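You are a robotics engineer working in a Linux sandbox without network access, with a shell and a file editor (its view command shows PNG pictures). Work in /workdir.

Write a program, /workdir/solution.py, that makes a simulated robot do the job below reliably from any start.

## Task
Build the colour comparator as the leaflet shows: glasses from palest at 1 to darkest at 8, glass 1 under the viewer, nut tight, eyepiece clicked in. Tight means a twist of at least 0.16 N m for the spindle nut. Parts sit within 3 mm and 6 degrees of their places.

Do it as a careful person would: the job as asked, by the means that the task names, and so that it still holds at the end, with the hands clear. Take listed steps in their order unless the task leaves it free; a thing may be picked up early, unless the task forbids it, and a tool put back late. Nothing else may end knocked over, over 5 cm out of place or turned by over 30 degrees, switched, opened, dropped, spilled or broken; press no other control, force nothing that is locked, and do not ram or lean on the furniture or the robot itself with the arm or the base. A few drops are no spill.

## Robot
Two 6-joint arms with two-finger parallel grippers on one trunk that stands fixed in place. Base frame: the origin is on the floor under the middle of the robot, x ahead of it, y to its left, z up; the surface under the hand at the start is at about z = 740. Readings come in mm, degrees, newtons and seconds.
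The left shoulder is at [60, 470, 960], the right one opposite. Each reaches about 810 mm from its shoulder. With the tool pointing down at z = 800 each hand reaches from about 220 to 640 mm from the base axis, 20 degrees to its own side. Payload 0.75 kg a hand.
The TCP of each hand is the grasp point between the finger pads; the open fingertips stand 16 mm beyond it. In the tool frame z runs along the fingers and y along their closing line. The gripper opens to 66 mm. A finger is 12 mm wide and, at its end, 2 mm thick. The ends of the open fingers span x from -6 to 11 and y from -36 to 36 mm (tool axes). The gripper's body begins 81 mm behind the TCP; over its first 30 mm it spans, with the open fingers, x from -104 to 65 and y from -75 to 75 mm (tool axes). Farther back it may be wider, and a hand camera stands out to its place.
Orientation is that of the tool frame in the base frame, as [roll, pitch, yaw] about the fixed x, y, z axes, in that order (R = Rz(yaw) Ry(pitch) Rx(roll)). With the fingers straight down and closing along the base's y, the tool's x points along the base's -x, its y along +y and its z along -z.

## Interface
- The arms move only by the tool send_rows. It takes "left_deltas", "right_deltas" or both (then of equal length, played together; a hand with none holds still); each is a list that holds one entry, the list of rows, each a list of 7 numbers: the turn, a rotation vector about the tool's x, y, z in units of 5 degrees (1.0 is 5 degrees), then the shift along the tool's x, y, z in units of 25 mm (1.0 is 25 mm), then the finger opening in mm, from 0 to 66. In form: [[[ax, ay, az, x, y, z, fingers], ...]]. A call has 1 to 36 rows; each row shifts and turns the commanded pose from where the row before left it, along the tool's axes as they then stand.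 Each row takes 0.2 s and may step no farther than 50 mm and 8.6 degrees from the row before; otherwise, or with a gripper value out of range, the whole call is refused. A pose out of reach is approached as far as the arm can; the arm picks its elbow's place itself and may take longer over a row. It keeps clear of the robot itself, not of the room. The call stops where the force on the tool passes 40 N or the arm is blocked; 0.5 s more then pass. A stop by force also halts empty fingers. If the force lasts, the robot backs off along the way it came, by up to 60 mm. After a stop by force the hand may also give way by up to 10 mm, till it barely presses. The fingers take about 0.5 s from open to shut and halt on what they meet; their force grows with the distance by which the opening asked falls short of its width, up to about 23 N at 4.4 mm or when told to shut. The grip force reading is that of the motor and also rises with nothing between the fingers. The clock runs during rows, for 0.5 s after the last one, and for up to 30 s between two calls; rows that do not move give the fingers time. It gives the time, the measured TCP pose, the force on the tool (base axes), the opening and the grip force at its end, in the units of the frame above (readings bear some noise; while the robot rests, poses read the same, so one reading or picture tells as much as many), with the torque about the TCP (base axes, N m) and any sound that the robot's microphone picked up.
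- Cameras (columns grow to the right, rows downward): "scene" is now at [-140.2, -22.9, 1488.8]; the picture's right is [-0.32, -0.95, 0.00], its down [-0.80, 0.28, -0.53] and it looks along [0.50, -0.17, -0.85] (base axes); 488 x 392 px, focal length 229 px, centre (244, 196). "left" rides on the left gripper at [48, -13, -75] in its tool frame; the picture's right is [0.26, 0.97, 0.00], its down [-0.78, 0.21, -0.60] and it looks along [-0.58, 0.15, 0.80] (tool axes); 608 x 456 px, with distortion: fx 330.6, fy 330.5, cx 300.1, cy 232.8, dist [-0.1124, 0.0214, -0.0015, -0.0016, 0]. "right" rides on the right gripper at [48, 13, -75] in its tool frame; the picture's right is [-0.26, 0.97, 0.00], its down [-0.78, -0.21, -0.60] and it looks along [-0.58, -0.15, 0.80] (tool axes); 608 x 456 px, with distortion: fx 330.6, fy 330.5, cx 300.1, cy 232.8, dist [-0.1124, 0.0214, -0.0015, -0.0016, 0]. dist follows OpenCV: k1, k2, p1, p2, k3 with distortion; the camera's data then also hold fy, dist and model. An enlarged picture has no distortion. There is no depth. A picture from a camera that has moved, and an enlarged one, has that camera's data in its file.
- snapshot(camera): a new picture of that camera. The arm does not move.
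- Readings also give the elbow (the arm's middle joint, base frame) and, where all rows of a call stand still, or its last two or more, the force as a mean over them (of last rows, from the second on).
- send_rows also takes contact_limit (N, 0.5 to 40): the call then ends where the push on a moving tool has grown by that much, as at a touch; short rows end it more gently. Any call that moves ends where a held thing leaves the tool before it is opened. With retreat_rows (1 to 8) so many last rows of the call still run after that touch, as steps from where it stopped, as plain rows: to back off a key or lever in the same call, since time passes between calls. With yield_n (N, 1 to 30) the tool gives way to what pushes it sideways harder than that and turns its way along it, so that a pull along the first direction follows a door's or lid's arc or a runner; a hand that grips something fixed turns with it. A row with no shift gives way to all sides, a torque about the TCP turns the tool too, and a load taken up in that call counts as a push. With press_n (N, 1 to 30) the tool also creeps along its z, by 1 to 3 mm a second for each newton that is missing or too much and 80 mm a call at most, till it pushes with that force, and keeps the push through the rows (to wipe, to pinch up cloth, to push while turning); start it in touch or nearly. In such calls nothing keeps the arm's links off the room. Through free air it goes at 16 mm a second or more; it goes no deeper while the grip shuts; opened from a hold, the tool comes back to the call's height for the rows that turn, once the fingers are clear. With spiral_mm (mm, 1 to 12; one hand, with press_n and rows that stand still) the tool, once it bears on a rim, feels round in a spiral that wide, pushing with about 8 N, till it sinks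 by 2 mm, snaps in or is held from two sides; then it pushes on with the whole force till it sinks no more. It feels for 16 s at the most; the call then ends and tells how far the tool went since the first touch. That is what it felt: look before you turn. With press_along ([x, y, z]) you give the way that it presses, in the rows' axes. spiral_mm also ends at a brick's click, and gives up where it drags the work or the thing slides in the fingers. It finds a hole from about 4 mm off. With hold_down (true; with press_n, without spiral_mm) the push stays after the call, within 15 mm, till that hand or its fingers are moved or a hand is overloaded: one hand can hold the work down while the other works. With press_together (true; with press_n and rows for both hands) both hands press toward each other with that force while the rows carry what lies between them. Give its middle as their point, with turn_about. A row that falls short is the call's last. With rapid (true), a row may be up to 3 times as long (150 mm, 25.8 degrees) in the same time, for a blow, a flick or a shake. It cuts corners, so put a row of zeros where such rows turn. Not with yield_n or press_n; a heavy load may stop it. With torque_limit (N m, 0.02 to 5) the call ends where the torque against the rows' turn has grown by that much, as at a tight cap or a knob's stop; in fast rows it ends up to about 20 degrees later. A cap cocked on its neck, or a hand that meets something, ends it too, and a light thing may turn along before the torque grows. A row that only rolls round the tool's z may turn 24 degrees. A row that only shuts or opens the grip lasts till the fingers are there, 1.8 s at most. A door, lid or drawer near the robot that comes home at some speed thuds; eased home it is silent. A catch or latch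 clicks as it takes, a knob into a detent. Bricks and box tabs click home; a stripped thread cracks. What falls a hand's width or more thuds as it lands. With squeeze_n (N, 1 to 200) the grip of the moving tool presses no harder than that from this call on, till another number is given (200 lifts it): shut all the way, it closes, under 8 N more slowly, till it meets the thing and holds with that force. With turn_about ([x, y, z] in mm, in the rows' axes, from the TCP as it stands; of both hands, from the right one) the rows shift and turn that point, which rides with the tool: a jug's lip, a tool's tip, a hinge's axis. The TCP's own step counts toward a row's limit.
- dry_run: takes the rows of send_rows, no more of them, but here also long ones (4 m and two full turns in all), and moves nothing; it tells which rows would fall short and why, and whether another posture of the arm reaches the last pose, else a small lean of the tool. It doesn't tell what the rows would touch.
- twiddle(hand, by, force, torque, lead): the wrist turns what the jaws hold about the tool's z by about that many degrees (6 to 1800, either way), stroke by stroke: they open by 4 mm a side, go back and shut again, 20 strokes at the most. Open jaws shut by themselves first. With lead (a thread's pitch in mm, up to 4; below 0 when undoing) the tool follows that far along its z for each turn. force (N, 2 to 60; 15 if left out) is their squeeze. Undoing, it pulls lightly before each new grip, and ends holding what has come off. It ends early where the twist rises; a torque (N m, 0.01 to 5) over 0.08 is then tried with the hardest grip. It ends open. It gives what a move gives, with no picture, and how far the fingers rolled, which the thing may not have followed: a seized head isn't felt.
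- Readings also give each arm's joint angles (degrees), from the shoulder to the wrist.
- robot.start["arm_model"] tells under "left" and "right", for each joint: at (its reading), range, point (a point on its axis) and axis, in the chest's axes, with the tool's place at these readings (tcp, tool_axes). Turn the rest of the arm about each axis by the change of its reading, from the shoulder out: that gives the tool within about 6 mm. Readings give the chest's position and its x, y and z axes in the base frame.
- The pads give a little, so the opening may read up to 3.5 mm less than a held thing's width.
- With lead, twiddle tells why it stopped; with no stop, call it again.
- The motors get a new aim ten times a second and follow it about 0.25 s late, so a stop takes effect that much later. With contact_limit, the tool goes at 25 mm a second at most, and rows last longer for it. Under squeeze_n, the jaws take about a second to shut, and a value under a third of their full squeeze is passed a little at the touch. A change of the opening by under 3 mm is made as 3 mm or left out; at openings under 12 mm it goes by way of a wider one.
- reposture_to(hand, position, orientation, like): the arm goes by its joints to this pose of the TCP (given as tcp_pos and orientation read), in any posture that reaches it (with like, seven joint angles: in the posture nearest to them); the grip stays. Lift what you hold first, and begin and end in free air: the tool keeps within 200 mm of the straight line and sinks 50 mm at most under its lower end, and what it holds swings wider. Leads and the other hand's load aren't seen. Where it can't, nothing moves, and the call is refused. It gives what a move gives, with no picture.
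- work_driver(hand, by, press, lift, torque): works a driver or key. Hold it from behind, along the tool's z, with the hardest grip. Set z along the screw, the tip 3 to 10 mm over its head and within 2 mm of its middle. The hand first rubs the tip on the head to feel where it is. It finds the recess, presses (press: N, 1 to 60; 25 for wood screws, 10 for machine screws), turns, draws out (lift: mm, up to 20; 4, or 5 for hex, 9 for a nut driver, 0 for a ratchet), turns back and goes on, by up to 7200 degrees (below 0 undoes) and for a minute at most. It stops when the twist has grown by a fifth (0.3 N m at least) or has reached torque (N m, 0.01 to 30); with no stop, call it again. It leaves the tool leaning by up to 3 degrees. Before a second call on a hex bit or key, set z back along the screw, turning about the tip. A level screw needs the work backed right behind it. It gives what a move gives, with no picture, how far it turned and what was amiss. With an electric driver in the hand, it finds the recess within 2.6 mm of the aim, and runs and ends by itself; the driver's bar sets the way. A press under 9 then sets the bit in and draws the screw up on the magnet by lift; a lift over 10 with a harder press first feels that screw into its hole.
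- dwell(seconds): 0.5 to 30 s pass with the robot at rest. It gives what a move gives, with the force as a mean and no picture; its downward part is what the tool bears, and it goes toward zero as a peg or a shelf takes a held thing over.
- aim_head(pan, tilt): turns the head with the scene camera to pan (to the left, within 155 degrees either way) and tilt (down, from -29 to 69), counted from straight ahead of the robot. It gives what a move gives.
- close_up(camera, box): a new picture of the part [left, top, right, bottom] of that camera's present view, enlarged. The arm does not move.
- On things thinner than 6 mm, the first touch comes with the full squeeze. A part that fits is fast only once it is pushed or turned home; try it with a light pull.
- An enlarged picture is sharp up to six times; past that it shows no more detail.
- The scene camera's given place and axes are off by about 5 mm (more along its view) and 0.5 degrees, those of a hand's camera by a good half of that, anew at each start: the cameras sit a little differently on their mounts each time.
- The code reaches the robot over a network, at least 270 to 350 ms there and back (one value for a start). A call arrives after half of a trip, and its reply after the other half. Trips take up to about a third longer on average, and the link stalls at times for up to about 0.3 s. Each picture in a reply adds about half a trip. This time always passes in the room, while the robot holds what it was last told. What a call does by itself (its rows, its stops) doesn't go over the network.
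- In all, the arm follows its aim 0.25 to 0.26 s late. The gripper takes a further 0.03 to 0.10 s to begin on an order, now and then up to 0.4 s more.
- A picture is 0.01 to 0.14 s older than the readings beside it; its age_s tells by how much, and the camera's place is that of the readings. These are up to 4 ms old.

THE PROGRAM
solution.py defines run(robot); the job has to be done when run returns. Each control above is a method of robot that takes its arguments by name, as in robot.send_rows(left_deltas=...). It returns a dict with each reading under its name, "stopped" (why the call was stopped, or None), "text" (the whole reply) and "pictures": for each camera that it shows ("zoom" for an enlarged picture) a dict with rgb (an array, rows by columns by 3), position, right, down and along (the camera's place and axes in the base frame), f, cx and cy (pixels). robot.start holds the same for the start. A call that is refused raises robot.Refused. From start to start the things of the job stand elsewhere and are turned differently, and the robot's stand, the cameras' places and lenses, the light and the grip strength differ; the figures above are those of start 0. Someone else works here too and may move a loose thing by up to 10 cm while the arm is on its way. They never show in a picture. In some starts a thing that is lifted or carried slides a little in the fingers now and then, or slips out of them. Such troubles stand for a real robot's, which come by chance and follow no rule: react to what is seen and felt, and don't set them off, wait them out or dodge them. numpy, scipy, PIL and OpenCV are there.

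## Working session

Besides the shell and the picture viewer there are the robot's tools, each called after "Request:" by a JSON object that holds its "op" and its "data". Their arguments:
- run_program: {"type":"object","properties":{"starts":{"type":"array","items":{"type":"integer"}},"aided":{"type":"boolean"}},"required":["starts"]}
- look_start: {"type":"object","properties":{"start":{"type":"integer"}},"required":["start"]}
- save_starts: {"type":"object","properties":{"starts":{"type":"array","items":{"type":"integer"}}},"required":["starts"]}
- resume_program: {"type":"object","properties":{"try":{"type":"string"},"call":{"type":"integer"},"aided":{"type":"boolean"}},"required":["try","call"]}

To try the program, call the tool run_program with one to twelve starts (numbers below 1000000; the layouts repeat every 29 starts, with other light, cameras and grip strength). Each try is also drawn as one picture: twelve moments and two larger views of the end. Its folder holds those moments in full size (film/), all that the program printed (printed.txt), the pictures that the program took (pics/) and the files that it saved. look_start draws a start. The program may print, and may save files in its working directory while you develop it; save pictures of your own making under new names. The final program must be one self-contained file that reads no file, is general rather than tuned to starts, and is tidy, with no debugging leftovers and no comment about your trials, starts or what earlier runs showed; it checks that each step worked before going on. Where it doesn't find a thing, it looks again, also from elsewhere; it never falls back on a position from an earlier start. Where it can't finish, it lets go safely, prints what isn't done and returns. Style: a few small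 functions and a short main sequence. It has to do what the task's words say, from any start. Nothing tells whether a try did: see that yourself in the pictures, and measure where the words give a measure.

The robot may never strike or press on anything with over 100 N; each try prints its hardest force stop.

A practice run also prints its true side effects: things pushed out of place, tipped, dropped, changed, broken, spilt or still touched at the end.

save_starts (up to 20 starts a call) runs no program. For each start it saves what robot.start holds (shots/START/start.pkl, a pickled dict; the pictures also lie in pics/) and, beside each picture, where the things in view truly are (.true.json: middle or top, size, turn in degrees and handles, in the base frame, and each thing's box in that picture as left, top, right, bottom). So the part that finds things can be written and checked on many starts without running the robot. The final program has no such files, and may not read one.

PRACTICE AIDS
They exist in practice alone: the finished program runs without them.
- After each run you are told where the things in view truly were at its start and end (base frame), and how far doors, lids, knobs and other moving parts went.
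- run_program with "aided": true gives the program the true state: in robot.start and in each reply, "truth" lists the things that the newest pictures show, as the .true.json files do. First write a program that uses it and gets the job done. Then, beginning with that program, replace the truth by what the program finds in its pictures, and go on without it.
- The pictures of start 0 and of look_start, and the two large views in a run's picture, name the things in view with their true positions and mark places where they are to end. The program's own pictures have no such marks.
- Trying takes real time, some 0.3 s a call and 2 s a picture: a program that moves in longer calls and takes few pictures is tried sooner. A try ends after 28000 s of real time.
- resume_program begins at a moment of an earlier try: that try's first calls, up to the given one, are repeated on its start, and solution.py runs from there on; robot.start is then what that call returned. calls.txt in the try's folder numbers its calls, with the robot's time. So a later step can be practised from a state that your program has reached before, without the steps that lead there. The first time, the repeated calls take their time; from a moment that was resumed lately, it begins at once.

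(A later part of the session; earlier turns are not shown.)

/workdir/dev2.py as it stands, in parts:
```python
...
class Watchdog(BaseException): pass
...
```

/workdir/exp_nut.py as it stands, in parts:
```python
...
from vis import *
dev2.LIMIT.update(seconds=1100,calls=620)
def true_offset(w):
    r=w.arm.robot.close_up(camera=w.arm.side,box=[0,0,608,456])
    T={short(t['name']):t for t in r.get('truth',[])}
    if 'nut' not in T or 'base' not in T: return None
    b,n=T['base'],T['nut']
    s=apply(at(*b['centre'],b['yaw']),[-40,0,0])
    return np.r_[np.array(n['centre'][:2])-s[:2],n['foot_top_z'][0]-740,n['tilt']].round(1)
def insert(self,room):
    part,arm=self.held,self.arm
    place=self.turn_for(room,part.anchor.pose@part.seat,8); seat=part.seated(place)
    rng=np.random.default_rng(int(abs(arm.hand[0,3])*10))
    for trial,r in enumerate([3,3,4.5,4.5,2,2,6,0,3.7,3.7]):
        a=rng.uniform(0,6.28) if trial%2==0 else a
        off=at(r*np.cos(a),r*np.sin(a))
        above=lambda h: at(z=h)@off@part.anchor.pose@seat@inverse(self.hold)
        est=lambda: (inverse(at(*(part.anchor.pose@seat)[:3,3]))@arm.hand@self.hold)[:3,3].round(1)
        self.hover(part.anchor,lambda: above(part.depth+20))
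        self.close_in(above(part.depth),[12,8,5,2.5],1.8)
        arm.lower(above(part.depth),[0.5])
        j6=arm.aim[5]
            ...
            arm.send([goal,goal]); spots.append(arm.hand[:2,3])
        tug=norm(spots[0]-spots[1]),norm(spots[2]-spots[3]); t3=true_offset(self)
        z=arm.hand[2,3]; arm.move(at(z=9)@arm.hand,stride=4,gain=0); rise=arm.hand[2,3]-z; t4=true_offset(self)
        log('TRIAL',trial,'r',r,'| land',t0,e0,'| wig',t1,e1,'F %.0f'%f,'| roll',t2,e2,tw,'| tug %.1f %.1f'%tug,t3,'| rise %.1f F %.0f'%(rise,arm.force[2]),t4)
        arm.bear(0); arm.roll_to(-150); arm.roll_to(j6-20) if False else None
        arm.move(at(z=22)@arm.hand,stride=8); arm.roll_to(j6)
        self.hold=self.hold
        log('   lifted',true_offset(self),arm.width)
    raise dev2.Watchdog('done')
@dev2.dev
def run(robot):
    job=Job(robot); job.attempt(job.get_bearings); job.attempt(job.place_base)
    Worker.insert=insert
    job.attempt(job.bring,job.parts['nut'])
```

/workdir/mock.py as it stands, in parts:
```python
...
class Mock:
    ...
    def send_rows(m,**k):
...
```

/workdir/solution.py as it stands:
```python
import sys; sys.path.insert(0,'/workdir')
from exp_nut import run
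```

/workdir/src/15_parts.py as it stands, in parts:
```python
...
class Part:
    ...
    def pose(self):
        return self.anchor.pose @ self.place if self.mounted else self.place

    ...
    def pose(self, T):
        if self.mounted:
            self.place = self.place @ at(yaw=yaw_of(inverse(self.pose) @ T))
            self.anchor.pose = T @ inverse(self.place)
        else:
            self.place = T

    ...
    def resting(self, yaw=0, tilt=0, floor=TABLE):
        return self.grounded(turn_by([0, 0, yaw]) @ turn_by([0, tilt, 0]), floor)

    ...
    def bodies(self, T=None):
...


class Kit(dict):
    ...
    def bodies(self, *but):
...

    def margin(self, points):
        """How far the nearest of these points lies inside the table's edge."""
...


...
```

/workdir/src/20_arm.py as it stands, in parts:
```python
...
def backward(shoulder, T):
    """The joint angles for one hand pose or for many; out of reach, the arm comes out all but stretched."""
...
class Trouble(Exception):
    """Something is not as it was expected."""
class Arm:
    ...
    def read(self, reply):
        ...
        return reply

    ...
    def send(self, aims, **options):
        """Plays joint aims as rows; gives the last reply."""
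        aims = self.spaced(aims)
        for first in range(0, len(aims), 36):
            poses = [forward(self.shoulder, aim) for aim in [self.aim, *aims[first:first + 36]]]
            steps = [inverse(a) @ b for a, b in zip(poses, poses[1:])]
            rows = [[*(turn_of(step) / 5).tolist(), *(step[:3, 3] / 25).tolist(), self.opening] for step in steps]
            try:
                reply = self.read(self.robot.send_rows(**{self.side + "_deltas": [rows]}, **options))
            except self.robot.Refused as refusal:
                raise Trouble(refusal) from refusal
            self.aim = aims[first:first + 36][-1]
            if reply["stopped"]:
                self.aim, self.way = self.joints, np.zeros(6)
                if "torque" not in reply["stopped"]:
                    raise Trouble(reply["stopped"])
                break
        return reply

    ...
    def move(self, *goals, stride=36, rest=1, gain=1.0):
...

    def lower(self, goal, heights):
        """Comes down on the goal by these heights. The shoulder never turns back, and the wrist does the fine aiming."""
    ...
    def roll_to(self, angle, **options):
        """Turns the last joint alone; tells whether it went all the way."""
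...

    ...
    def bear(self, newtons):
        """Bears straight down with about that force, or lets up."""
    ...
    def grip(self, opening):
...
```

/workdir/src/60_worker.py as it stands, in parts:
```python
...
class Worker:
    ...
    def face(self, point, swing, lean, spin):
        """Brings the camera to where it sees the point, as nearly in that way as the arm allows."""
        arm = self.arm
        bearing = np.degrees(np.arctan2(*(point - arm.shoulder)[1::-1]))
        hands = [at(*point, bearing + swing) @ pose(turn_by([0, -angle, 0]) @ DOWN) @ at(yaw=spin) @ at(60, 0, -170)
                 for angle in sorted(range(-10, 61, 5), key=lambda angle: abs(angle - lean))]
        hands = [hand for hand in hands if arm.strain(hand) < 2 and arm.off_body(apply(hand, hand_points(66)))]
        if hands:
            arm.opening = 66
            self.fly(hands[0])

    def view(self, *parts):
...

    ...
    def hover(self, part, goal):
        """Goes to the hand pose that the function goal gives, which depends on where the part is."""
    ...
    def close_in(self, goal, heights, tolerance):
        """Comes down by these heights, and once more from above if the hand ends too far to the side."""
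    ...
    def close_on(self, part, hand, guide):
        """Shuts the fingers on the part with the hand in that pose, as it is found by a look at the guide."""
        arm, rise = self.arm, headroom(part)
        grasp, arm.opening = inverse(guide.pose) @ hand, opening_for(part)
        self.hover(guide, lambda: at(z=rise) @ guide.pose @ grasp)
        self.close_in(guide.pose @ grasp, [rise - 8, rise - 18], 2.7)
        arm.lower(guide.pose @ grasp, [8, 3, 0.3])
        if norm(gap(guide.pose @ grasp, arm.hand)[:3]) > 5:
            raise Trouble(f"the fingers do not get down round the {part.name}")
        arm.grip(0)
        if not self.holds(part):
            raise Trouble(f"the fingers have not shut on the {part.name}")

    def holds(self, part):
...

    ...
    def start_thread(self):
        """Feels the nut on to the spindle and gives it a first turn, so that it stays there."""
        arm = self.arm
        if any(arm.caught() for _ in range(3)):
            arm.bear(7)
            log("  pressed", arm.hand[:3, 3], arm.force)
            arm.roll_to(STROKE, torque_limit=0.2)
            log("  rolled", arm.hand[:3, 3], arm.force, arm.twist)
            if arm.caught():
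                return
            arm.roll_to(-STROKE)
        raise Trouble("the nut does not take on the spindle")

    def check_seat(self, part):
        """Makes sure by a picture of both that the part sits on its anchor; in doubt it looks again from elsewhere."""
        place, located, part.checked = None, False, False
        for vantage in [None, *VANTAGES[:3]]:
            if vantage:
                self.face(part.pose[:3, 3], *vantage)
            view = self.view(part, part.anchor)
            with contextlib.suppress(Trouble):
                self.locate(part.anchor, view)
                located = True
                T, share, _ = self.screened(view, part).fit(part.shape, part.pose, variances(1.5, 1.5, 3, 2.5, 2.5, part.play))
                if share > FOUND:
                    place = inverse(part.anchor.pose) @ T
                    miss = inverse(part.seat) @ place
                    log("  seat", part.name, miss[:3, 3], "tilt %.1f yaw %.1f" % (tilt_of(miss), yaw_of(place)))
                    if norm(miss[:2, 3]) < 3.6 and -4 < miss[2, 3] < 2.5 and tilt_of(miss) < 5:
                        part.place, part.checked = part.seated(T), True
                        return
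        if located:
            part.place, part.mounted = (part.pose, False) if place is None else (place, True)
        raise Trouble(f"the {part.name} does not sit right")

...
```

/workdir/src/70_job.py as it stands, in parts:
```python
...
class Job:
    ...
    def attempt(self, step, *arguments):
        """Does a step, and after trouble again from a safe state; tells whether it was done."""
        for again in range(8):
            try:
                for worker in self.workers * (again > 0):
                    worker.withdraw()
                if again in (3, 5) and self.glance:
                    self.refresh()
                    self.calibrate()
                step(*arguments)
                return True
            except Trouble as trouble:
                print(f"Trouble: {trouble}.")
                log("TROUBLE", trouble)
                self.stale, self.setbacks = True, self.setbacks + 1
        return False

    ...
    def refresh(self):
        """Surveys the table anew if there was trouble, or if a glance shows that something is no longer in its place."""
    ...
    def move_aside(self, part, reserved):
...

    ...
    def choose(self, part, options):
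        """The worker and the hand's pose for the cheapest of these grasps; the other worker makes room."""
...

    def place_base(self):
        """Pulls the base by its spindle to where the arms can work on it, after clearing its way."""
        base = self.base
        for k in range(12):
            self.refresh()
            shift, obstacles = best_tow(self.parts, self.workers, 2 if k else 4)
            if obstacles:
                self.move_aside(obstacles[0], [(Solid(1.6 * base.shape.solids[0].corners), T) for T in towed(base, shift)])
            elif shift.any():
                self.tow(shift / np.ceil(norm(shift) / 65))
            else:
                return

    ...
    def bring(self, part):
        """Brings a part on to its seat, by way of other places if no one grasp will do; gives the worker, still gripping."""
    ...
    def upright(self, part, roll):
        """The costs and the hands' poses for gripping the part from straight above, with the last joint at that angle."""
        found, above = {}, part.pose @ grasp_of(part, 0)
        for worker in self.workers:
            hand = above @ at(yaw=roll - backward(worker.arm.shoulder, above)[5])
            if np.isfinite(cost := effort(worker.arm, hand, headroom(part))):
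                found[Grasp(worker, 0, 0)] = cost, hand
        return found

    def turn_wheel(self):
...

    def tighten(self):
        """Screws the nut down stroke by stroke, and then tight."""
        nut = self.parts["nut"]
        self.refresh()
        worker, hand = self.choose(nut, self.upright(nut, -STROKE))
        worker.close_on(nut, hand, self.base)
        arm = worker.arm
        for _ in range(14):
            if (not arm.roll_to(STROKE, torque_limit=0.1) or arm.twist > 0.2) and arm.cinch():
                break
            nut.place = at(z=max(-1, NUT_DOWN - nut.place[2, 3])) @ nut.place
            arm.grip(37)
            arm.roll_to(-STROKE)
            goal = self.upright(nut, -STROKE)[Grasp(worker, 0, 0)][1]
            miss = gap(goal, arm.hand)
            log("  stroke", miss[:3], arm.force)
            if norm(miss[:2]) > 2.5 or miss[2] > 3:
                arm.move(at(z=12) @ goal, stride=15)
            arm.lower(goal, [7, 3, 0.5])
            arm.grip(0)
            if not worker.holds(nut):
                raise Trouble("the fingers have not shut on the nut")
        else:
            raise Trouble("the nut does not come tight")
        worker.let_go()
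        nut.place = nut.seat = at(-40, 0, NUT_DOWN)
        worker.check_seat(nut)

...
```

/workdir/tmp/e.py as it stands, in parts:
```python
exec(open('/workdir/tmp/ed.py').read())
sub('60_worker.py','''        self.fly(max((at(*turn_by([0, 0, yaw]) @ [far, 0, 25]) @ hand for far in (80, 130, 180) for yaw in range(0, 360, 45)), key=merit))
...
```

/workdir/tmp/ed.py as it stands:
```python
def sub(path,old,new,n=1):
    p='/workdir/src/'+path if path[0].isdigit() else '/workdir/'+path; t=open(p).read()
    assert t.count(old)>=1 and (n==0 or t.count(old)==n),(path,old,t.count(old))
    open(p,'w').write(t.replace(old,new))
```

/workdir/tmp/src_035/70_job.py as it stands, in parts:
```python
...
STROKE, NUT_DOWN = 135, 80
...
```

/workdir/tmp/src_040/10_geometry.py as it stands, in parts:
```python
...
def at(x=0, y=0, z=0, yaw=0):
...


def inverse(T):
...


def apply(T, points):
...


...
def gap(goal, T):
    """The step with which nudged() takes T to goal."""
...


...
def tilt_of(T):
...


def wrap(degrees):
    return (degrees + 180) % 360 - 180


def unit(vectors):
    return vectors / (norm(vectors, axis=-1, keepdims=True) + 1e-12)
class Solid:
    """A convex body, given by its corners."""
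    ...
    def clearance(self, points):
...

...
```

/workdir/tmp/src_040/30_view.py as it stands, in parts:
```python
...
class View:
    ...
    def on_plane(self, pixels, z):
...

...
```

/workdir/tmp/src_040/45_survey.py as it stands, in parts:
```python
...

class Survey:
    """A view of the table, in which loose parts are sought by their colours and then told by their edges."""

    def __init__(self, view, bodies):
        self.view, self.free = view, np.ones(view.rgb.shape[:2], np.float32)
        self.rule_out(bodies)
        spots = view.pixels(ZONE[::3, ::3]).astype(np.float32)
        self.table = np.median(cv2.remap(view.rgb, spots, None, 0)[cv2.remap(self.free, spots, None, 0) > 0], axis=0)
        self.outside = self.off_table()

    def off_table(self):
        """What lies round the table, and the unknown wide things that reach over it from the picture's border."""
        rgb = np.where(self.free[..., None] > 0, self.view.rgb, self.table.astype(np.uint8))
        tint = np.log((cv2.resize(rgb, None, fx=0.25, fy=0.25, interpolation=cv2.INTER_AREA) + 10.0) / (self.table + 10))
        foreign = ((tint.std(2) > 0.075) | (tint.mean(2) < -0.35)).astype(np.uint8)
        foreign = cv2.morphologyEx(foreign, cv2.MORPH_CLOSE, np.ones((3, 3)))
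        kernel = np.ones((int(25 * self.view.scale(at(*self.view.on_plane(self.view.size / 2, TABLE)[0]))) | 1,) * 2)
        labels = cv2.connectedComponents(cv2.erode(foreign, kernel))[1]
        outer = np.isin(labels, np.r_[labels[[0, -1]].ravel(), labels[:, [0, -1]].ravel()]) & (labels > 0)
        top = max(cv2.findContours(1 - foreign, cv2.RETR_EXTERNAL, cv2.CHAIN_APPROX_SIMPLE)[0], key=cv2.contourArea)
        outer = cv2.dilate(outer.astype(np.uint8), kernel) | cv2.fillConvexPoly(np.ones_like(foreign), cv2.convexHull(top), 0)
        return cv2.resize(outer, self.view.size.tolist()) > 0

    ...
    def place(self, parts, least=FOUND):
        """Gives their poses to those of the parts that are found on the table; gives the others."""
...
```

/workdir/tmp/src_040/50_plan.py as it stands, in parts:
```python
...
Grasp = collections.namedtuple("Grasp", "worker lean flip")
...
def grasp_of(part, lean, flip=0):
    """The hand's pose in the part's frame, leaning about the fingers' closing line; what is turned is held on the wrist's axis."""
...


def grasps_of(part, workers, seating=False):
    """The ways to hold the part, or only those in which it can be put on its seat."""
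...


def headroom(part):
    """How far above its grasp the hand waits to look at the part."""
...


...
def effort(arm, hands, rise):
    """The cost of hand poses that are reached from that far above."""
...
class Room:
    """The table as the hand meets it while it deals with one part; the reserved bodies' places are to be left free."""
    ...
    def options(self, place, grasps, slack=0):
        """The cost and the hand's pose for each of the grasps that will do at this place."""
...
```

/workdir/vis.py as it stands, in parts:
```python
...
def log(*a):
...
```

```bash
cd /workdir && python - <<'E'
t=open('exp_nut.py').read()
a=t.index("    for trial,r in"); b=t.index("    raise dev2.Watchdog('done')")
t=t[:a]+'''    for trial,r in enumerate([0,2,0,2.5,1.5,3,0,3.5,2,4.5]):
        a=rng.uniform(0,6.28)
        off=at(r*np.cos(a),r*np.sin(a))
        above=lambda h: at(z=h)@off@part.anchor.pose@seat@inverse(self.hold)
        self.hover(part.anchor,lambda: above(part.depth+20))
        self.close_in(above(part.depth),[12,8,5,2.5],1.8)
        arm.lower(above(part.depth),[0.5])
        j6=arm.aim[5]; t0=true_offset(self)
        try: self.start_thread(); ok=True
        except Trouble: ok=False
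        log('TRIAL',trial,'r',r,'land',t0,'OK' if ok else 'FAIL',true_offset(self))
        if ok: arm.roll_to(-150)
        arm.move(at(z=22)@arm.hand,stride=8); arm.roll_to(j6)
'''+t[b:]
t=t.replace("    job.attempt(job.bring,job.parts['nut'])","    job.refresh(); job.bring(job.parts['nut'])").replace("seconds=1100","seconds=800")
open('exp_nut.py','w').write(t)
E
python -c "import exp_nut"
```

```text
(no output)
```

Request:
{"op": "run_program", "data": {"starts": [40,48,28,41,29], "aided": true}}

```text
start 40: the program ran to its end; ended at 600 s after 359 calls; force stops 0; side effects: cc nut is still touched; picture: runs/042_start40/film.png
truly, at the start (base frame, mm): comparator base middle [439.0, 80.0, 792.0], turned 177.0 degrees; daylight filter middle [422.0, 365.0, 746.0], turned -17.0 degrees; colour wheel middle [563.0, 372.0, 750.0], turned -17.0 degrees; white glass standard middle [429.0, 287.0, 747.0], turned 106.0 degrees; cream glass standard middle [365.0, 323.0, 747.0], turned 9.0 degrees; yellow glass standard middle [392.0, 479.0, 747.0], turned 115.0 degrees; gold glass standard middle [411.0, -32.0, 747.0], turned 109.0 degrees; orange glass standard middle [347.0, 188.0, 747.0], turned -115.0 degrees; red glass standard middle [347.0, 279.0, 747.0], turned -155.0 degrees; brown glass standard middle [636.0, 79.0, 747.0], turned -79.0 degrees; black glass standard middle [609.0, 173.0, 747.0], turned -145.0 degrees; wheel cover middle [505.0, -161.0, 748.0], turned -30.0 degrees; sample cell middle [487.0, 244.0, 777.0], turned 97.0 degrees; light shield middle [317.0, -127.0, 775.0], turned -19.0 degrees; prism viewer middle [402.0, -338.0, 753.0], turned -23.0 degrees; spindle nut middle [386.0, -96.0, 748.0],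 turned 36.0 degrees
truly, at the end (base frame, mm): comparator base middle [437.0, 94.0, 792.0], turned -176.0 degrees; daylight filter middle [422.0, 365.0, 746.0], turned -17.0 degrees; colour wheel middle [563.0, 372.0, 750.0], turned -17.0 degrees; white glass standard middle [429.0, 287.0, 747.0], turned 106.0 degrees; cream glass standard middle [365.0, 323.0, 747.0], turned 9.0 degrees; yellow glass standard middle [392.0, 479.0, 747.0], turned 115.0 degrees; gold glass standard middle [411.0, -32.0, 747.0], turned 109.0 degrees; orange glass standard middle [347.0, 188.0, 747.0], turned -115.0 degrees; red glass standard middle [347.0, 279.0, 747.0], turned -155.0 degrees; brown glass standard middle [636.0, 79.0, 747.0], turned -79.0 degrees; black glass standard middle [609.0, 173.0, 747.0], turned -145.0 degrees; wheel cover middle [505.0, -161.0, 748.0], turned -30.0 degrees; sample cell middle [487.0, 244.0, 777.0], turned 97.0 degrees; light shield middle [317.0, -127.0, 775.0], turned -19.0 degrees; prism viewer middle [402.0, -338.0, 753.0], turned -23.0 degrees; spindle nut middle [481.0, 98.0, 837.0], turned 50.0 degrees
EXCEPTION ^^^^^^^^^^^^^^^^^^^^^^^^^
  File "/workdir/dev2.py", line 13, in f
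    if time.time()-s.t0>LIMIT['seconds'] or len(s.calls)>LIMIT['calls']: raise Watchdog('out of time')
                                                                         ^^^^^^^^^^^^^^^^^^^^^^^^^^^^^
dev2.Watchdog: out of time

start 48: the program ran to its end; ended at 599 s after 370 calls; force stops 0; side effects: cc nut is still touched; picture: runs/042_start48/film.png
truly, at the start (base frame, mm): comparator base middle [459.0, -196.0, 792.0], turned 167.0 degrees; daylight filter middle [278.0, -202.0, 746.0], turned 90.0 degrees; colour wheel middle [525.0, 74.0, 750.0], turned -90.0 degrees; white glass standard middle [286.0, 259.0, 747.0], turned -167.0 degrees; cream glass standard middle [493.0, 263.0, 747.0], turned -25.0 degrees; yellow glass standard middle [289.0, 80.0, 747.0], turned 45.0 degrees; gold glass standard middle [383.0, -72.0, 747.0], turned 11.0 degrees; orange glass standard middle [336.0, -2.0, 747.0], turned 34.0 degrees; red glass standard middle [567.0, -16.0, 747.0], turned -31.0 degrees; brown glass standard middle [457.0, -72.0, 747.0], turned 117.0 degrees; black glass standard middle [396.0, 243.0, 747.0], turned -36.0 degrees; wheel cover middle [588.0, -380.0, 748.0], turned 93.0 degrees; sample cell middle [412.0, -422.0, 777.0], turned 78.0 degrees; light shield middle [415.0, -335.0, 775.0], turned 134.0 degrees; prism viewer middle [345.0, -522.0, 753.0], turned -52.0 degrees; spindle nut middle [294.0, -367.0, 748.0], turned -155.0 degrees
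truly, at the end (base frame, mm): comparator base middle [458.0, -211.0, 792.0], turned 160.0 degrees; daylight filter middle [278.0, -202.0, 746.0], turned 90.0 degrees; colour wheel middle [525.0, 74.0, 750.0], turned -90.0 degrees; white glass standard middle [286.0, 259.0, 747.0], turned -167.0 degrees; cream glass standard middle [493.0, 263.0, 747.0], turned -25.0 degrees; yellow glass standard middle [289.0, 80.0, 747.0], turned 45.0 degrees; gold glass standard middle [383.0, -72.0, 747.0], turned 11.0 degrees; orange glass standard middle [336.0, -2.0, 747.0], turned 34.0 degrees; red glass standard middle [567.0, -16.0, 747.0], turned -31.0 degrees; brown glass standard middle [457.0, -72.0, 747.0], turned 117.0 degrees; black glass standard middle [396.0, 243.0, 747.0], turned -36.0 degrees; wheel cover middle [588.0, -380.0, 748.0], turned 93.0 degrees; sample cell middle [412.0, -422.0, 777.0], turned 78.0 degrees; light shield middle [415.0, -335.0, 775.0], turned 134.0 degrees; prism viewer middle [345.0, -522.0, 753.0], turned -52.0 degrees; spindle nut middle [504.0, -221.0, 836.0], turned -152.0 degrees
EXCEPTION ^^^^^^^^^^^^^^^^^^^^^^^^^
  File "/workdir/dev2.py", line 13, in f
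    if time.time()-s.t0>LIMIT['seconds'] or len(s.calls)>LIMIT['calls']: raise Watchdog('out of time')
                                                                         ^^^^^^^^^^^^^^^^^^^^^^^^^^^^^
dev2.Watchdog: out of time

start 28: the program ran to its end; ended at 613 s after 376 calls; force stops 0; side effects: cc nut is still touched; picture: runs/042_start28/film.png
truly, at the start (base frame, mm): comparator base middle [478.0, -29.0, 792.0], turned 4.0 degrees; daylight filter middle [299.0, -89.0, 746.0], turned -89.0 degrees; colour wheel middle [461.0, 149.0, 750.0], turned 126.0 degrees; white glass standard middle [310.0, 33.0, 747.0], turned 166.0 degrees; cream glass standard middle [582.0, 158.0, 747.0], turned 15.0 degrees; yellow glass standard middle [291.0, 163.0, 747.0], turned 145.0 degrees; gold glass standard middle [276.0, -154.0, 747.0], turned 108.0 degrees; orange glass standard middle [236.0, -55.0, 747.0], turned -13.0 degrees; red glass standard middle [281.0, 288.0, 747.0], turned 52.0 degrees; brown glass standard middle [349.0, 260.0, 747.0], turned 63.0 degrees; black glass standard middle [340.0, 99.0, 747.0], turned -151.0 degrees; wheel cover middle [507.0, -295.0, 748.0], turned -173.0 degrees; sample cell middle [292.0, -421.0, 777.0], turned 95.0 degrees; light shield middle [363.0, -198.0, 775.0], turned -105.0 degrees; prism viewer middle [338.0, -342.0, 753.0], turned -2.0 degrees; spindle nut middle [390.0, -133.0, 748.0], turned 95.0 degrees
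truly, at the end (base frame, mm): comparator base middle [461.0, -40.0, 792.0], turned 11.0 degrees; daylight filter middle [299.0, -89.0, 746.0], turned -89.0 degrees; colour wheel middle [461.0, 149.0, 750.0], turned 126.0 degrees; white glass standard middle [310.0, 33.0, 747.0], turned 166.0 degrees; cream glass standard middle [582.0, 158.0, 747.0], turned 15.0 degrees; yellow glass standard middle [291.0, 163.0, 747.0], turned 145.0 degrees; gold glass standard middle [276.0, -154.0, 747.0], turned 108.0 degrees; orange glass standard middle [236.0, -55.0, 747.0], turned -13.0 degrees; red glass standard middle [281.0, 288.0, 747.0], turned 52.0 degrees; brown glass standard middle [349.0, 260.0, 747.0], turned 63.0 degrees; black glass standard middle [340.0, 99.0, 747.0], turned -151.0 degrees; wheel cover middle [507.0, -295.0, 748.0], turned -173.0 degrees; sample cell middle [292.0, -421.0, 777.0], turned 95.0 degrees; light shield middle [363.0, -198.0, 775.0], turned -105.0 degrees; prism viewer middle [338.0, -342.0, 753.0], turned -2.0 degrees; spindle nut middle [422.0, -48.0, 835.0], turned -68.0 degrees
EXCEPTION ^^^^^^^^^^^^^^^^^^^^^^^^^
  File "/workdir/dev2.py", line 13, in f
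    if time.time()-s.t0>LIMIT['seconds'] or len(s.calls)>LIMIT['calls']: raise Watchdog('out of time')
                                                                         ^^^^^^^^^^^^^^^^^^^^^^^^^^^^^
dev2.Watchdog: out of time

start 41: the program ran to its end; ended at 269 s after 165 calls; force stops 0; side effects: cc nut is still touched; picture: runs/042_start41/film.png
truly, at the start (base frame, mm): comparator base middle [473.0, -31.0, 792.0], turned 96.0 degrees; daylight filter middle [422.0, -253.0, 746.0], turned 95.0 degrees; colour wheel middle [487.0, 173.0, 750.0], turned -156.0 degrees; cream glass standard middle [629.0, 76.0, 747.0], turned -68.0 degrees; yellow glass standard middle [376.0, 267.0, 747.0], turned -78.0 degrees; gold glass standard middle [597.0, -160.0, 747.0], turned 31.0 degrees; orange glass standard middle [349.0, 30.0, 747.0], turned -108.0 degrees; red glass standard middle [350.0, -25.0, 747.0], turned -155.0 degrees; brown glass standard middle [513.0, -196.0, 747.0], turned 160.0 degrees; black glass standard middle [360.0, 210.0, 747.0], turned 133.0 degrees; wheel cover middle [609.0, -291.0, 748.0], turned 5.0 degrees; sample cell middle [471.0, -351.0, 777.0], turned -65.0 degrees; light shield middle [406.0, -189.0, 775.0], turned 80.0 degrees; prism viewer middle [382.0, -517.0, 753.0], turned 3.0 degrees; spindle nut middle [290.0, 32.0, 748.0], turned -18.0 degrees; eyepiece middle [378.0, -355.0, 754.0], turned 75.0 degrees
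truly, at the end (base frame, mm): comparator base middle [468.0, -36.0, 792.0], turned 93.0 degrees; daylight filter middle [422.0, -253.0, 746.0], turned 95.0 degrees; colour wheel middle [487.0, 173.0, 750.0], turned -156.0 degrees; cream glass standard middle [629.0, 76.0, 747.0], turned -68.0 degrees; yellow glass standard middle [376.0, 267.0, 747.0], turned -78.0 degrees; orange glass standard middle [349.0, 30.0, 747.0], turned -108.0 degrees; red glass standard middle [350.0, -25.0, 747.0], turned -155.0 degrees; black glass standard middle [360.0, 210.0, 747.0], turned 133.0 degrees; wheel cover middle [609.0, -291.0, 748.0], turned 5.0 degrees; sample cell middle [471.0, -351.0, 777.0], turned -65.0 degrees; light shield middle [406.0, -189.0, 775.0], turned 80.0 degrees; prism viewer middle [382.0, -517.0, 753.0], turned 3.0 degrees; spindle nut middle [470.0, -69.0, 871.0], turned 61.0 degrees; eyepiece middle [378.0, -355.0, 754.0], turned 75.0 degrees; colour comparator leaflet middle [804.0, -53.0, 873.0], turned -95.0 degrees
EXCEPTION y", line 20, in insert
    self.hover(part.anchor,lambda: above(part.depth+20))
    ~~~~~~~~~~^^^^^^^^^^^^^^^^^^^^^^^^^^^^^^^^^^^^^^^^^^
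  File "/workdir/src/60_worker.py", line 124, in hover
    raise Trouble(f"the {self.held.name} is not in the fingers")
vis.Trouble: the nut is not in the fingers

start 29: the program ran to its end; ended at 112 s after 63 calls; force stops 0; side effects: none; picture: runs/042_start29/film.png
truly, at the start (base frame, mm): comparator base middle [475.0, -150.0, 792.0], turned -91.0 degrees; daylight filter middle [561.0, -309.0, 746.0], turned -147.0 degrees; colour wheel middle [576.0, 189.0, 750.0], turned -11.0 degrees; white glass standard middle [420.0, 84.0, 747.0], turned -101.0 degrees; cream glass standard middle [395.0, 131.0, 747.0], turned 144.0 degrees; yellow glass standard middle [347.0, 207.0, 747.0], turned 98.0 degrees; gold glass standard middle [548.0, 89.0, 747.0], turned -7.0 degrees; orange glass standard middle [311.0, 265.0, 747.0], turned -155.0 degrees; red glass standard middle [423.0, 31.0, 747.0], turned 32.0 degrees; brown glass standard middle [340.0, -21.0, 747.0], turned -164.0 degrees; black glass standard middle [413.0, 264.0, 747.0], turned -106.0 degrees; wheel cover middle [515.0, -495.0, 748.0], turned 86.0 degrees; sample cell middle [319.0, -115.0, 777.0], turned 134.0 degrees; light shield middle [533.0, -390.0, 775.0], turned 163.0 degrees; prism viewer middle [358.0, -400.0, 753.0], turned 91.0 degrees; spindle nut middle [350.0, -236.0, 748.0], turned -151.0 degrees
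truly, at the end (base frame, mm): comparator base middle [475.0, -150.0, 792.0], turned -91.0 degrees; daylight filter middle [561.0, -309.0, 746.0], turned -147.0 degrees; colour wheel middle [576.0, 189.0, 750.0], turned -11.0 degrees; white glass standard middle [420.0, 84.0, 747.0], turned -101.0 degrees; cream glass standard middle [395.0, 131.0, 747.0], turned 144.0 degrees; yellow glass standard middle [347.0, 207.0, 747.0], turned 98.0 degrees; gold glass standard middle [548.0, 89.0, 747.0], turned -7.0 degrees; orange glass standard middle [311.0, 265.0, 747.0], turned -155.0 degrees; red glass standard middle [423.0, 31.0, 747.0], turned 32.0 degrees; brown glass standard middle [340.0, -21.0, 747.0], turned -164.0 degrees; black glass standard middle [413.0, 264.0, 747.0], turned -106.0 degrees; wheel cover middle [515.0, -495.0, 748.0], turned 86.0 degrees; sample cell middle [319.0, -115.0, 777.0], turned 134.0 degrees; light shield middle [533.0, -390.0, 775.0], turned 163.0 degrees; prism viewer middle [358.0, -400.0, 753.0], turned 91.0 degrees; spindle nut middle [366.0, -161.0, 748.0], turned -152.0 degrees
EXCEPTION ^^^^^^^^^^^^^^^^^^^^^^^^^^^^^^^^^^^^^^^^^^^^^^
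  File "/workdir/src/60_worker.py", line 128, in hover
    self.locate(part)
    ~~~~~~~~~~~^^^^^^
  File "/workdir/src/60_worker.py", line 94, in locate
    raise Trouble(f"the {part.name} is not where it was")
vis.Trouble: the nut is not where it was
```

```bash
cd /workdir && for s in 40 48 28 41; do echo "=== $s"; grep "TRIAL\|tug\|TROUBLE\|STOPPED\|rolled" runs/042_start$s/out.txt | sed 's/  */ /g; s/\[ /[/g; s/\. \]/]/g; s/\.\]/]/g; s/\. / /g' | awk '/ tug/{printf "(%s %s z%s ",$2,$3,$6; next} /rolled/{printf "R "; next} {print}' | cut -c1-200; done
```

```text
=== 40
(0.4 1.0 z848.67] R (0.4 0.5 z848.07] TRIAL 0 r 0 land [0.1 -0.9 92 1] OK [0 0.4 87 0]
(0.8 0.9 z848.12] R (0.2 1.5 z848.21] TRIAL 1 r 2 land [1 -0.6 90 0] OK [0 -0.3 87 0]
(0.7 1.0 z849.03] R (1.2 0.4 z848.3 TRIAL 2 r 0 land [-1 -0.3 89 1] OK [0 -0.3 87 0]
(0.8 1.2 z848.74] R (3.9 0.5 z848.4 TRIAL 3 r 2.5 land [0 -1.3 89 1] OK [0 0 87 0]
(1.0 5.9 z852.14] R (0.4 0.3 z848.22] TRIAL 4 r 1.5 land [-1 0 89 0] OK [0 -0.7 87 0]
(1.1 1.0 z849.33] R (0.9 0.4 z848.33] TRIAL 5 r 3 land [-1 -2.7 89 0] OK [0 -0.7 87 0]
(0.9 0.7 z849.06] R (2.0 0.4 z848.33] TRIAL 6 r 0 land [-1 -0.7 90 1] OK [0 0.6 87 0]
(0.9 6.6 z848.48] R (0.6 0.8 z847.59] TRIAL 7 r 3.5 land [2 -1.4 89 1] OK [0.1 -0.1 87 0]
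(0.4 0.7 z847.95] R (0.5 0.3 z847.38] TRIAL 8 r 2 land [2.1 -0.1 90 1] OK [0.1 0.2 87 0]
=== 48
(1.1 1.0 z848.61] R (1.2 0.3 z847.01] TRIAL 0 r 0 land [0 1 91 1] OK [0.2 -0.3 87 0]
(3.9 0.5 z847.48] R (1.5 3.1 z846.94] TRIAL 1 r 2 land [-2.8 1.7 90 0] OK [0.5 0 87 0]
(1.2 0.9 z848.66] R (0.5 1.0 z846.31] TRIAL 2 r 0 land [-2.6 0.4 90 1] OK [-0.3 0.7 87 0]
(8.5 7.5 z848.13] (1.0 0.8 z846.74] R (1.5 0.3 z845.4 TRIAL 3 r 2.5 land [0.7 3.7 93 0] OK [-0.5 -1 87 0]
(0.8 1.2 z846.37] R (0.4 0.4 z844.75] TRIAL 4 r 1.5 land [0.5 0 89 1] OK [-0.5 0 87 0]
(7.3 7.6 z845.64] (1.2 0.7 z846.21] R (0.3 1.7 z844.37] TRIAL 5 r 3 land [-3.5 3 90 1] OK [-0 0.4 87 0]
(1.1 1.0 z845.23] R (1.9 0.5 z842.89] TRIAL 6 r 0 land [-1.3 0.7 91 0] OK [0.2 0 87 0]
(0.9 1.1 z843.69] R (1.5 0.4 z842.16] TRIAL 7 r 3.5 land [2.2 1 90 1] OK [-0.6 0.7 87 0]
(0.8 0.9 z843.51] R (1.6 0.2 z840.99] TRIAL 8 r 2 land [1.2 -1 92 0] OK [-0.6 -0.3 87 0]
(6.9 7.7 z843.49] (7.7 8.0 z842.69] 
=== 28
(1.0 0.5 z849.34] R (0.1 0.6 z847.73] TRIAL 0 r 0 land [0.9 -0.2 90 0] OK [-0.1 -0.2 87 0]
(2.2 3.7 z850.39] R (0.3 0.5 z847.51] TRIAL 1 r 2 land [-0.1 -0.2 89 1] OK [-0.2 -0.5 87 0]
(0.8 1.2 z848.04] R (1.2 0.5 z846.15] TRIAL 2 r 0 land [-0.2 -0.8 90 0] OK [0.7 -0.1 87 0]
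(0.4 1.0 z845.98] R (3.5 2.2 z844.46] TRIAL 3 r 2.5 land [-1.4 -0.4 91 1] OK [-0.4 0.6 87 0]
(8.2 9.4 z849] (7.4 7.4 z850.98] (0.6 1.3 z848.96] R (1.4 0.5 z843.64] TRIAL 4 r 1.5 land [1.6 -2.4 90 1] OK [-0.4 -0.4 87 0]
(7.1 9.6 z848.96] (7.9 9.4 z846.15] (7.7 6.7 z845.27] TRIAL 5 r 3 land [4.5 -1.7 90 1] FAIL [0.5 -8.7 88 2]
(1.0 0.7 z846.34] R (0.4 4.4 z843.24] TRIAL 6 r 0 land [1.5 -0.7 91 1] OK [0.4 -0.1 87 0]
(3.8 1.0 z846.13] R (0.4 3.0 z841.63] TRIAL 7 r 3.5 land [-3.6 -1.1 89 0] OK [0.3 -0.4 87 0]
(7.4 9.3 z842.52] (0.2 1.1 z840.23] R (0.9 2.8 z834.91] TRIAL 8 r 2 land [-0.7 -3.4 88 1] OK [-0 -0 87 0]
(4.4 1.3 z835.07] R 
=== 41
(0.5 0.9 z848.11] R (0.5 0.7 z844.14] TRIAL 0 r 0 land [-0.2 -0.2 88 0] OK [-0.2 -0.2 87 0]
(3.0 5.0 z846.63] (8.8 8.5 z845.67] (8.3 7.9 z845.89] TRIAL 1 r 2 land [-1.5 0.8 91 1] FAIL [5.2 -7.1 87 7]
(1.0 6.8 z847.89] R (0.4 1.8 z836.97] TRIAL 2 r 0 land [0.2 -0.1 88 0] OK [-0.1 -0.1 87 0]
```

```bash
cd /workdir && cat > tmp/a.py <<'E'
exec(open('/workdir/tmp/ed.py').read())
sub('60_worker.py','''            arm.bear(7)
            log("  pressed"''','''            arm.bear(5)
            log("  pressed"''')
E
python - < tmp/a.py; python build.py; cat > lint.py <<'E'
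import ast,collections,re
src=open('solution.py').read(); tree=ast.parse(src)
loads=collections.Counter()
for n in ast.walk(tree):
    if isinstance(n,ast.Name) and isinstance(n.ctx,ast.Load): loads[n.id]+=1
    if isinstance(n,ast.Attribute) and isinstance(n.ctx,ast.Load): loads[n.attr]+=1
for n in ast.walk(tree):
    if isinstance(n,(ast.FunctionDef,ast.ClassDef)) and not loads[n.name] and n.name not in('run','__init__'): print('unused def',n.name)
    if isinstance(n,ast.Attribute) and isinstance(n.ctx,ast.Store) and not loads[n.attr]: print('unused attr',n.attr,n.lineno)
    if isinstance(n,ast.FunctionDef):
        st={x.id for x in ast.walk(n) if isinstance(x,ast.Name) and isinstance(x.ctx,ast.Store)}|{a.arg for a in n.args.args}
        ld={x.id for x in ast.walk(n) if isinstance(x,ast.Name) and isinstance(x.ctx,ast.Load)}
        for v in st-ld-{'_','self'}: print('unused local',n.name,v)
        if n.end_lineno-n.lineno>24: print('long',n.name,n.end_lineno-n.lineno+1)
for n in tree.body:
    if isinstance(n,ast.Assign):
        for x in ast.walk(n.targets[0]):
            if isinstance(x,ast.Name) and not loads[x.id]: print('unused const',x.id)
    if isinstance(n,(ast.Import,ast.ImportFrom)):
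        for a in n.names:
            if not loads[a.asname or a.name]: print('unused import',a.name)
print('over 130:',[(i+1,len(l)) for i,l in enumerate(src.splitlines()) if len(l)>130])
E
python lint.py; sed -n 1,60p mock.py
```

```text
1695 lines
unused def wrap
long tighten 26
over 130: [(793, 137), (930, 131), (994, 135), (998, 133), (1011, 136), (1067, 139), (1533, 131), (1559, 138)]
"""offline smoke test: ideal arms, fits that always agree; usage: mock.py start [chance of a random stop per call]"""
import sys; sys.path.insert(0,'/workdir')
from dev2 import *
import vis,inspect
s=int(sys.argv[1]); chance=float(sys.argv[2]) if sys.argv[2:] else 0; rng=np.random.default_rng(s)
start=pickle.load(open(f'/workdir/shots/{s}/start.pkl','rb')); T0=make_parts(); truth_parts(s,T0)
mos,tru=pickle.load(open(f'/workdir/tmp/mos{min(s,11)}.pkl','rb'))[:2]
if s<12:
    for n,t in tru.items(): T0[n].pose=true_pose(t,T0[n])
class Mock:
    class Refused(Exception): pass
    def __init__(m):
        m.start=start; m.T={h:readpose(start,h) for h in('left','right')}; m.w=dict(left=66,right=66); m.clock=0; m.strokes=0; m.n=0
    def reply(m,**k):
        r=dict(stopped=None,text='',clock=m.clock); m.clock+=1; m.n+=1
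        for h,T in m.T.items():
            r[h+'_tcp_pos']=T[:3,3].tolist(); r[h+'_orientation']=Rotation.from_matrix(T[:3,:3]).as_euler('xyz',degrees=True).tolist()
            r[h+'_width']=m.w[h]; r[h+'_contact_force']=[0,0,0]; r[h+'_moment']=[0,0,0.3*(m.strokes>8)]
        r.update(k); return r
    def send_rows(m,**k):
        h='left' if 'left_deltas' in k else 'right'; rows=k[h+'_deltas'][0]; json.dumps(k); assert 1<=len(rows)<=36
        for r in rows:
            assert norm(r[:3])*5<=8.6 and norm(r[3:6])*25<=50 and 0<=r[6]<=66,r
            m.T[h]=m.T[h]@pose(turn_by(np.array(r[:3])*5),np.array(r[3:6])*25); m.clock+=.2
        frames={f.function:f.frame.f_locals for f in inspect.stack(0)}
        if 'start_thread' in frames and 'move' in frames: m.T[h]=at(z=-10)@m.T[h]
        if r[6]>0: m.w[h]=r[6]
        elif 'close_on' in frames: m.w[h]=2*frames['close_on']['part'].radius-1
        elif 'tighten' in frames: m.w[h]=27
        m.strokes+='torque_limit' in k
        if rng.random()<chance: return m.reply(stopped='a random stop')
        return m.reply(**({'heard':'snap'} if 'click' in frames and 'bear' in frames else {}))
    def aim_head(m,**k): return m.reply()
    def snapshot(m,camera): return m.reply(pictures={camera:start['pictures'][camera]})
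    def close_up(m,camera,box):
        json.dumps(box); p=dict(start['pictures'][camera])
        if camera!='scene':
            C=m.T[camera]@inverse(readpose(start,camera))@camera_pose(p); p.update(position=C[:3,3],right=C[:3,0],down=C[:3,1],along=C[:3,2])
        return m.reply(pictures={'zoom':p})
vis.SAG=vis.SAG*0; vis.FRICTION=vis.FRICTION*0; vis.STIFFNESS=vis.STIFFNESS*np.inf
View.fit=lambda v,shape,T,spread:(T,1.0,np.eye(6))
vis.overview=lambda robot: mos
vis.turned_over=lambda v,p: False
Survey.find=lambda v,part,*a: (part.level() or part.pose) if part.pose is not None else T0[part.name].pose
cups=[3]; vis.tabbed_cup=lambda v,w: cups.pop() if cups else 0
lines=[]; vis.log=lambda *a: lines.append(' '.join(map(str,a)))
m=Mock(); vis.run(m); print(s,'calls',m.n,'clock %.0f'%m.clock,'cpu %.0f'%time.process_time()); open(f"/workdir/tmp/mock{s}.txt","w").write('\n'.join(lines))
```

```bash
cd /workdir && grep -ln "wrap(" *.py; for n in 793 930 994 998 1011 1067 1533 1559; do sed -n "${n}p" solution.py; done
```

```text
solution.py
        top = max(cv2.findContours((~self.outside).astype(np.uint8), cv2.RETR_EXTERNAL, cv2.CHAIN_APPROX_SIMPLE)[0], key=cv2.contourArea)
    """The hand's pose in the part's frame, leaning about the fingers' closing line; what is turned is held on the wrist's axis."""
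        spots = [spot for spot in spots if self.kit.margin([spot[:, 3]]) > 40 + reach / 2 and relief.clearance(apply(spot, disc)) > -1]
        lying = [spot @ part.resting(yaw, 88) for spot in spots[:10] for yaw in range(0, 360, 45)] if tilt_of(part.pose) > 45 else []
            rest = min((cost + onward[grasp][0] for grasp, (cost, _) in stop.items() if grasp in onward), default=np.inf) if ends else 0
                       if all(norm((spot - worker.arm.shoulder)[:2]) < 700 for worker in workers) and parts.margin(np.array([spot])) > 68])
        self.move_aside(max(near, key=hindrance), [(Solid(list(itertools.product((-150, 150), (-150, 150), (0, 50)))), at(*spot))])
        worker, hand = self.choose(base, Room(self.parts, base, self.parts.bodies()).options(base.pose, grasps_of(base, self.workers), 5))
```

```bash
cd /workdir && cat > tmp/a.py <<'E'
exec(open('/workdir/tmp/ed.py').read())
sub('10_geometry.py','''def wrap(degrees):
    return (degrees + 180) % 360 - 180


''','')
sub('45_survey.py','''class Survey:
''','''def largest_patch(mask):
    """The outline of the largest patch of a mask."""
    return max(cv2.findContours(mask.astype(np.uint8), cv2.RETR_EXTERNAL, cv2.CHAIN_APPROX_SIMPLE)[0], key=cv2.contourArea)


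class Survey:
''')
sub('45_survey.py','''        top = max(cv2.findContours(1 - foreign, cv2.RETR_EXTERNAL, cv2.CHAIN_APPROX_SIMPLE)[0], key=cv2.contourArea)
        outer = cv2.dilate(outer.astype(np.uint8), kernel) | cv2.fillConvexPoly(np.ones_like(foreign), cv2.convexHull(top), 0)
''','''        top = cv2.convexHull(largest_patch(1 - foreign))
        outer = cv2.dilate(outer.astype(np.uint8), kernel) | cv2.fillConvexPoly(np.ones_like(foreign), top, 0)
''')
sub('45_survey.py','''        top = max(cv2.findContours((~self.outside).astype(np.uint8), cv2.RETR_EXTERNAL, cv2.CHAIN_APPROX_SIMPLE)[0], key=cv2.contourArea)
        return self.view.on_plane(cv2.approxPolyDP(top, 5, True)[:, 0], TABLE)[:, :2].astype(np.float32)
''','''        corners = cv2.approxPolyDP(largest_patch(~self.outside), 5, True)[:, 0]
        return self.view.on_plane(corners, TABLE)[:, :2].astype(np.float32)
''')
sub('50_plan.py','''"""The hand's pose in the part's frame, leaning about the fingers' closing line; what is turned is held on the wrist's axis."""''',
'''"""The hand's pose in the part's frame, leaning about the closing line; what is turned is held on the wrist's axis."""''')
sub('50_plan.py','''        spots = [spot for spot in spots if self.kit.margin([spot[:, 3]]) > 40 + reach / 2 and relief.clearance(apply(spot, disc)) > -1]
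''','''        spots = [spot for spot in spots
                 if self.kit.margin([spot[:, 3]]) > 40 + reach / 2 and relief.clearance(apply(spot, disc)) > -1]
''')
sub('50_plan.py','''        lying = [spot @ part.resting(yaw, 88) for spot in spots[:10] for yaw in range(0, 360, 45)] if tilt_of(part.pose) > 45 else []
''','''        lying = [spot @ part.resting(yaw, 88) for spot in spots[:10] for yaw in range(0, 360, 45) if tilt_of(part.pose) > 45]
''')
sub('50_plan.py','''            rest = min((cost + onward[grasp][0] for grasp, (cost, _) in stop.items() if grasp in onward), default=np.inf) if ends else 0
''','''            rests = [cost + onward[grasp][0] for grasp, (cost, _) in stop.items() if grasp in onward]
            rest = min(rests, default=np.inf) if ends else 0
''')
sub('50_plan.py','''                       if all(norm((spot - worker.arm.shoulder)[:2]) < 700 for worker in workers) and parts.margin(np.array([spot])) > 68])
''','''                       if all(norm((spot - worker.arm.shoulder)[:2]) < 700 for worker in workers)
                       and parts.margin(np.array([spot])) > 68])
''')
sub('70_job.py','''        self.move_aside(max(near, key=hindrance), [(Solid(list(itertools.product((-150, 150), (-150, 150), (0, 50)))), at(*spot))])
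''','''        space = Solid(list(itertools.product((-150, 150), (-150, 150), (0, 50))))
        self.move_aside(max(near, key=hindrance), [(space, at(*spot))])
''')
sub('70_job.py','''        base = self.base
        worker, hand = self.choose(base, Room(self.parts, base, self.parts.bodies()).options(base.pose, grasps_of(base, self.workers), 5))
''','''        base, room = self.base, Room(self.parts, self.base, self.parts.bodies())
        worker, hand = self.choose(base, room.options(base.pose, grasps_of(base, self.workers), 5))
''')
sub('70_job.py','''            nut.place = at(z=max(-1, NUT_DOWN - nut.place[2, 3])) @ nut.place
            arm.grip(37)
            arm.roll_to(-STROKE)
            goal = self.upright(nut, -STROKE)[Grasp(worker, 0, 0)][1]
            miss = gap(goal, arm.hand)
            log("  stroke", miss[:3], arm.force)
            if norm(miss[:2]) > 2.5 or miss[2] > 3:
                arm.move(at(z=12) @ goal, stride=15)
            arm.lower(goal, [7, 3, 0.5])
            arm.grip(0)
            if not worker.holds(nut):
                raise Trouble("the fingers have not shut on the nut")
        else:
''','''            nut.place = at(z=max(-1, NUT_DOWN - nut.place[2, 3])) @ nut.place
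            self.grip_anew(worker, nut)
        else:
''')
sub('70_job.py','''    def tighten(self):
''','''    def grip_anew(self, worker, nut):
        """Opens the fingers, rolls them back round the nut and shuts them on it again."""
        arm = worker.arm
        arm.grip(37)
        arm.roll_to(-STROKE)
        goal = self.upright(nut, -STROKE)[Grasp(worker, 0, 0)][1]
        miss = gap(goal, arm.hand)
        log("  stroke", miss[:3], arm.force)
        if norm(miss[:2]) > 2.5 or miss[2] > 3:
            arm.move(at(z=12) @ goal, stride=15)
        arm.lower(goal, [7, 3, 0.5])
        arm.grip(0)
        if not worker.holds(nut):
            raise Trouble("the fingers have not shut on the nut")

    def tighten(self):
''')
sub('mock.py',"vis.overview=lambda","_c=Arm.caught; Arm.caught=lambda a: _c(a) or True\nvis.overview=lambda")
E
python - < tmp/a.py; python build.py; python lint.py; (timeout 500 python mock.py 3 | tail -3) & (timeout 500 python mock.py 5 0.01 | tail -12); wait
```

```text
1705 lines
over 130: []
The colour comparator is built.
3 calls 687 clock 1235 cpu 15
Trouble: a random stop.
Trouble: a random stop.
Trouble: a random stop.
Trouble: a random stop.
Trouble: a random stop.
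Trouble: a random stop.
Trouble: a random stop.
Trouble: a random stop.
Trouble: a random stop.
Trouble: a random stop.
The colour comparator is built.
5 calls 1053 clock 1973 cpu 28
```

```bash
cd /workdir && cat > tmp/a.py <<'E'
exec(open('/workdir/tmp/ed.py').read())
sub('20_arm.py','''            try:
                reply = self.read(self.robot.send_rows(**{self.side + "_deltas": [rows]}, **options))
            except self.robot.Refused as refusal:
                raise Trouble(refusal) from refusal
''','''            reply = self.read(self.robot.send_rows(**{self.side + "_deltas": [rows]}, **options))
''')
sub('70_job.py','''            except Trouble as trouble:
''','''            except (Trouble, self.robot.Refused, np.linalg.LinAlgError) as trouble:
''')
sub('70_job.py','''        found, above = {}, part.pose @ grasp_of(part, 0)
        for worker in self.workers:
            hand = above @ at(yaw=roll - backward(worker.arm.shoulder, above)[5])
            if np.isfinite(cost := effort(worker.arm, hand, headroom(part))):
                found[Grasp(worker, 0, 0)] = cost, hand
        return found
''','''        hands = {Grasp(worker, 0, 0): worker.over(part, roll) for worker in self.workers}
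        costs = {grasp: effort(grasp.worker.arm, hand, headroom(part)) for grasp, hand in hands.items()}
        return {grasp: (cost, hands[grasp]) for grasp, cost in costs.items() if cost < np.inf}
''')
t=open('/workdir/src/70_job.py').read()
a=t.index('    def grip_anew'); b=t.index('    def tighten')
body=t[a:b]; open('/workdir/src/70_job.py','w').write(t[:a]+t[b:])
body=body.replace('self, worker, nut','self, nut').replace('arm = worker.arm','arm = self.arm').replace('self.upright(nut, -STROKE)[Grasp(worker, 0, 0)][1]','self.over(nut, -STROKE)').replace('worker.holds','self.holds')
sub('60_worker.py','    def check_seat(self, part):\n','''    def over(self, part, roll):
        """The hand's pose for gripping the part from straight above, with the last joint at that angle."""
        hand = part.pose @ grasp_of(part, 0)
        return hand @ at(yaw=roll - backward(self.arm.shoulder, hand)[5])

'''+body+'    def check_seat(self, part):\n')
sub('70_job.py','self.grip_anew(worker, nut)','worker.grip_anew(nut)')
sub('70_job.py','''"""The costs and the hands' poses for gripping the part from straight above, with the last joint at that angle."""''','''"""The costs and the hands' poses of those workers that can grip the part from straight above."""''')
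E
python - < tmp/a.py; python build.py; python lint.py; (timeout 500 python mock.py 3 | tail -3) & (timeout 500 python mock.py 8 0.005 | tail -4); wait; python build.py dev; rm -rf tmp/src_043; cp -r src tmp/src_043
```

```text
1704 lines
over 130: []
The colour comparator is built.
3 calls 687 clock 1235 cpu 14
Trouble: a random stop.
Trouble: a random stop.
The colour comparator is built.
8 calls 856 clock 1547 cpu 22
1714 lines
```

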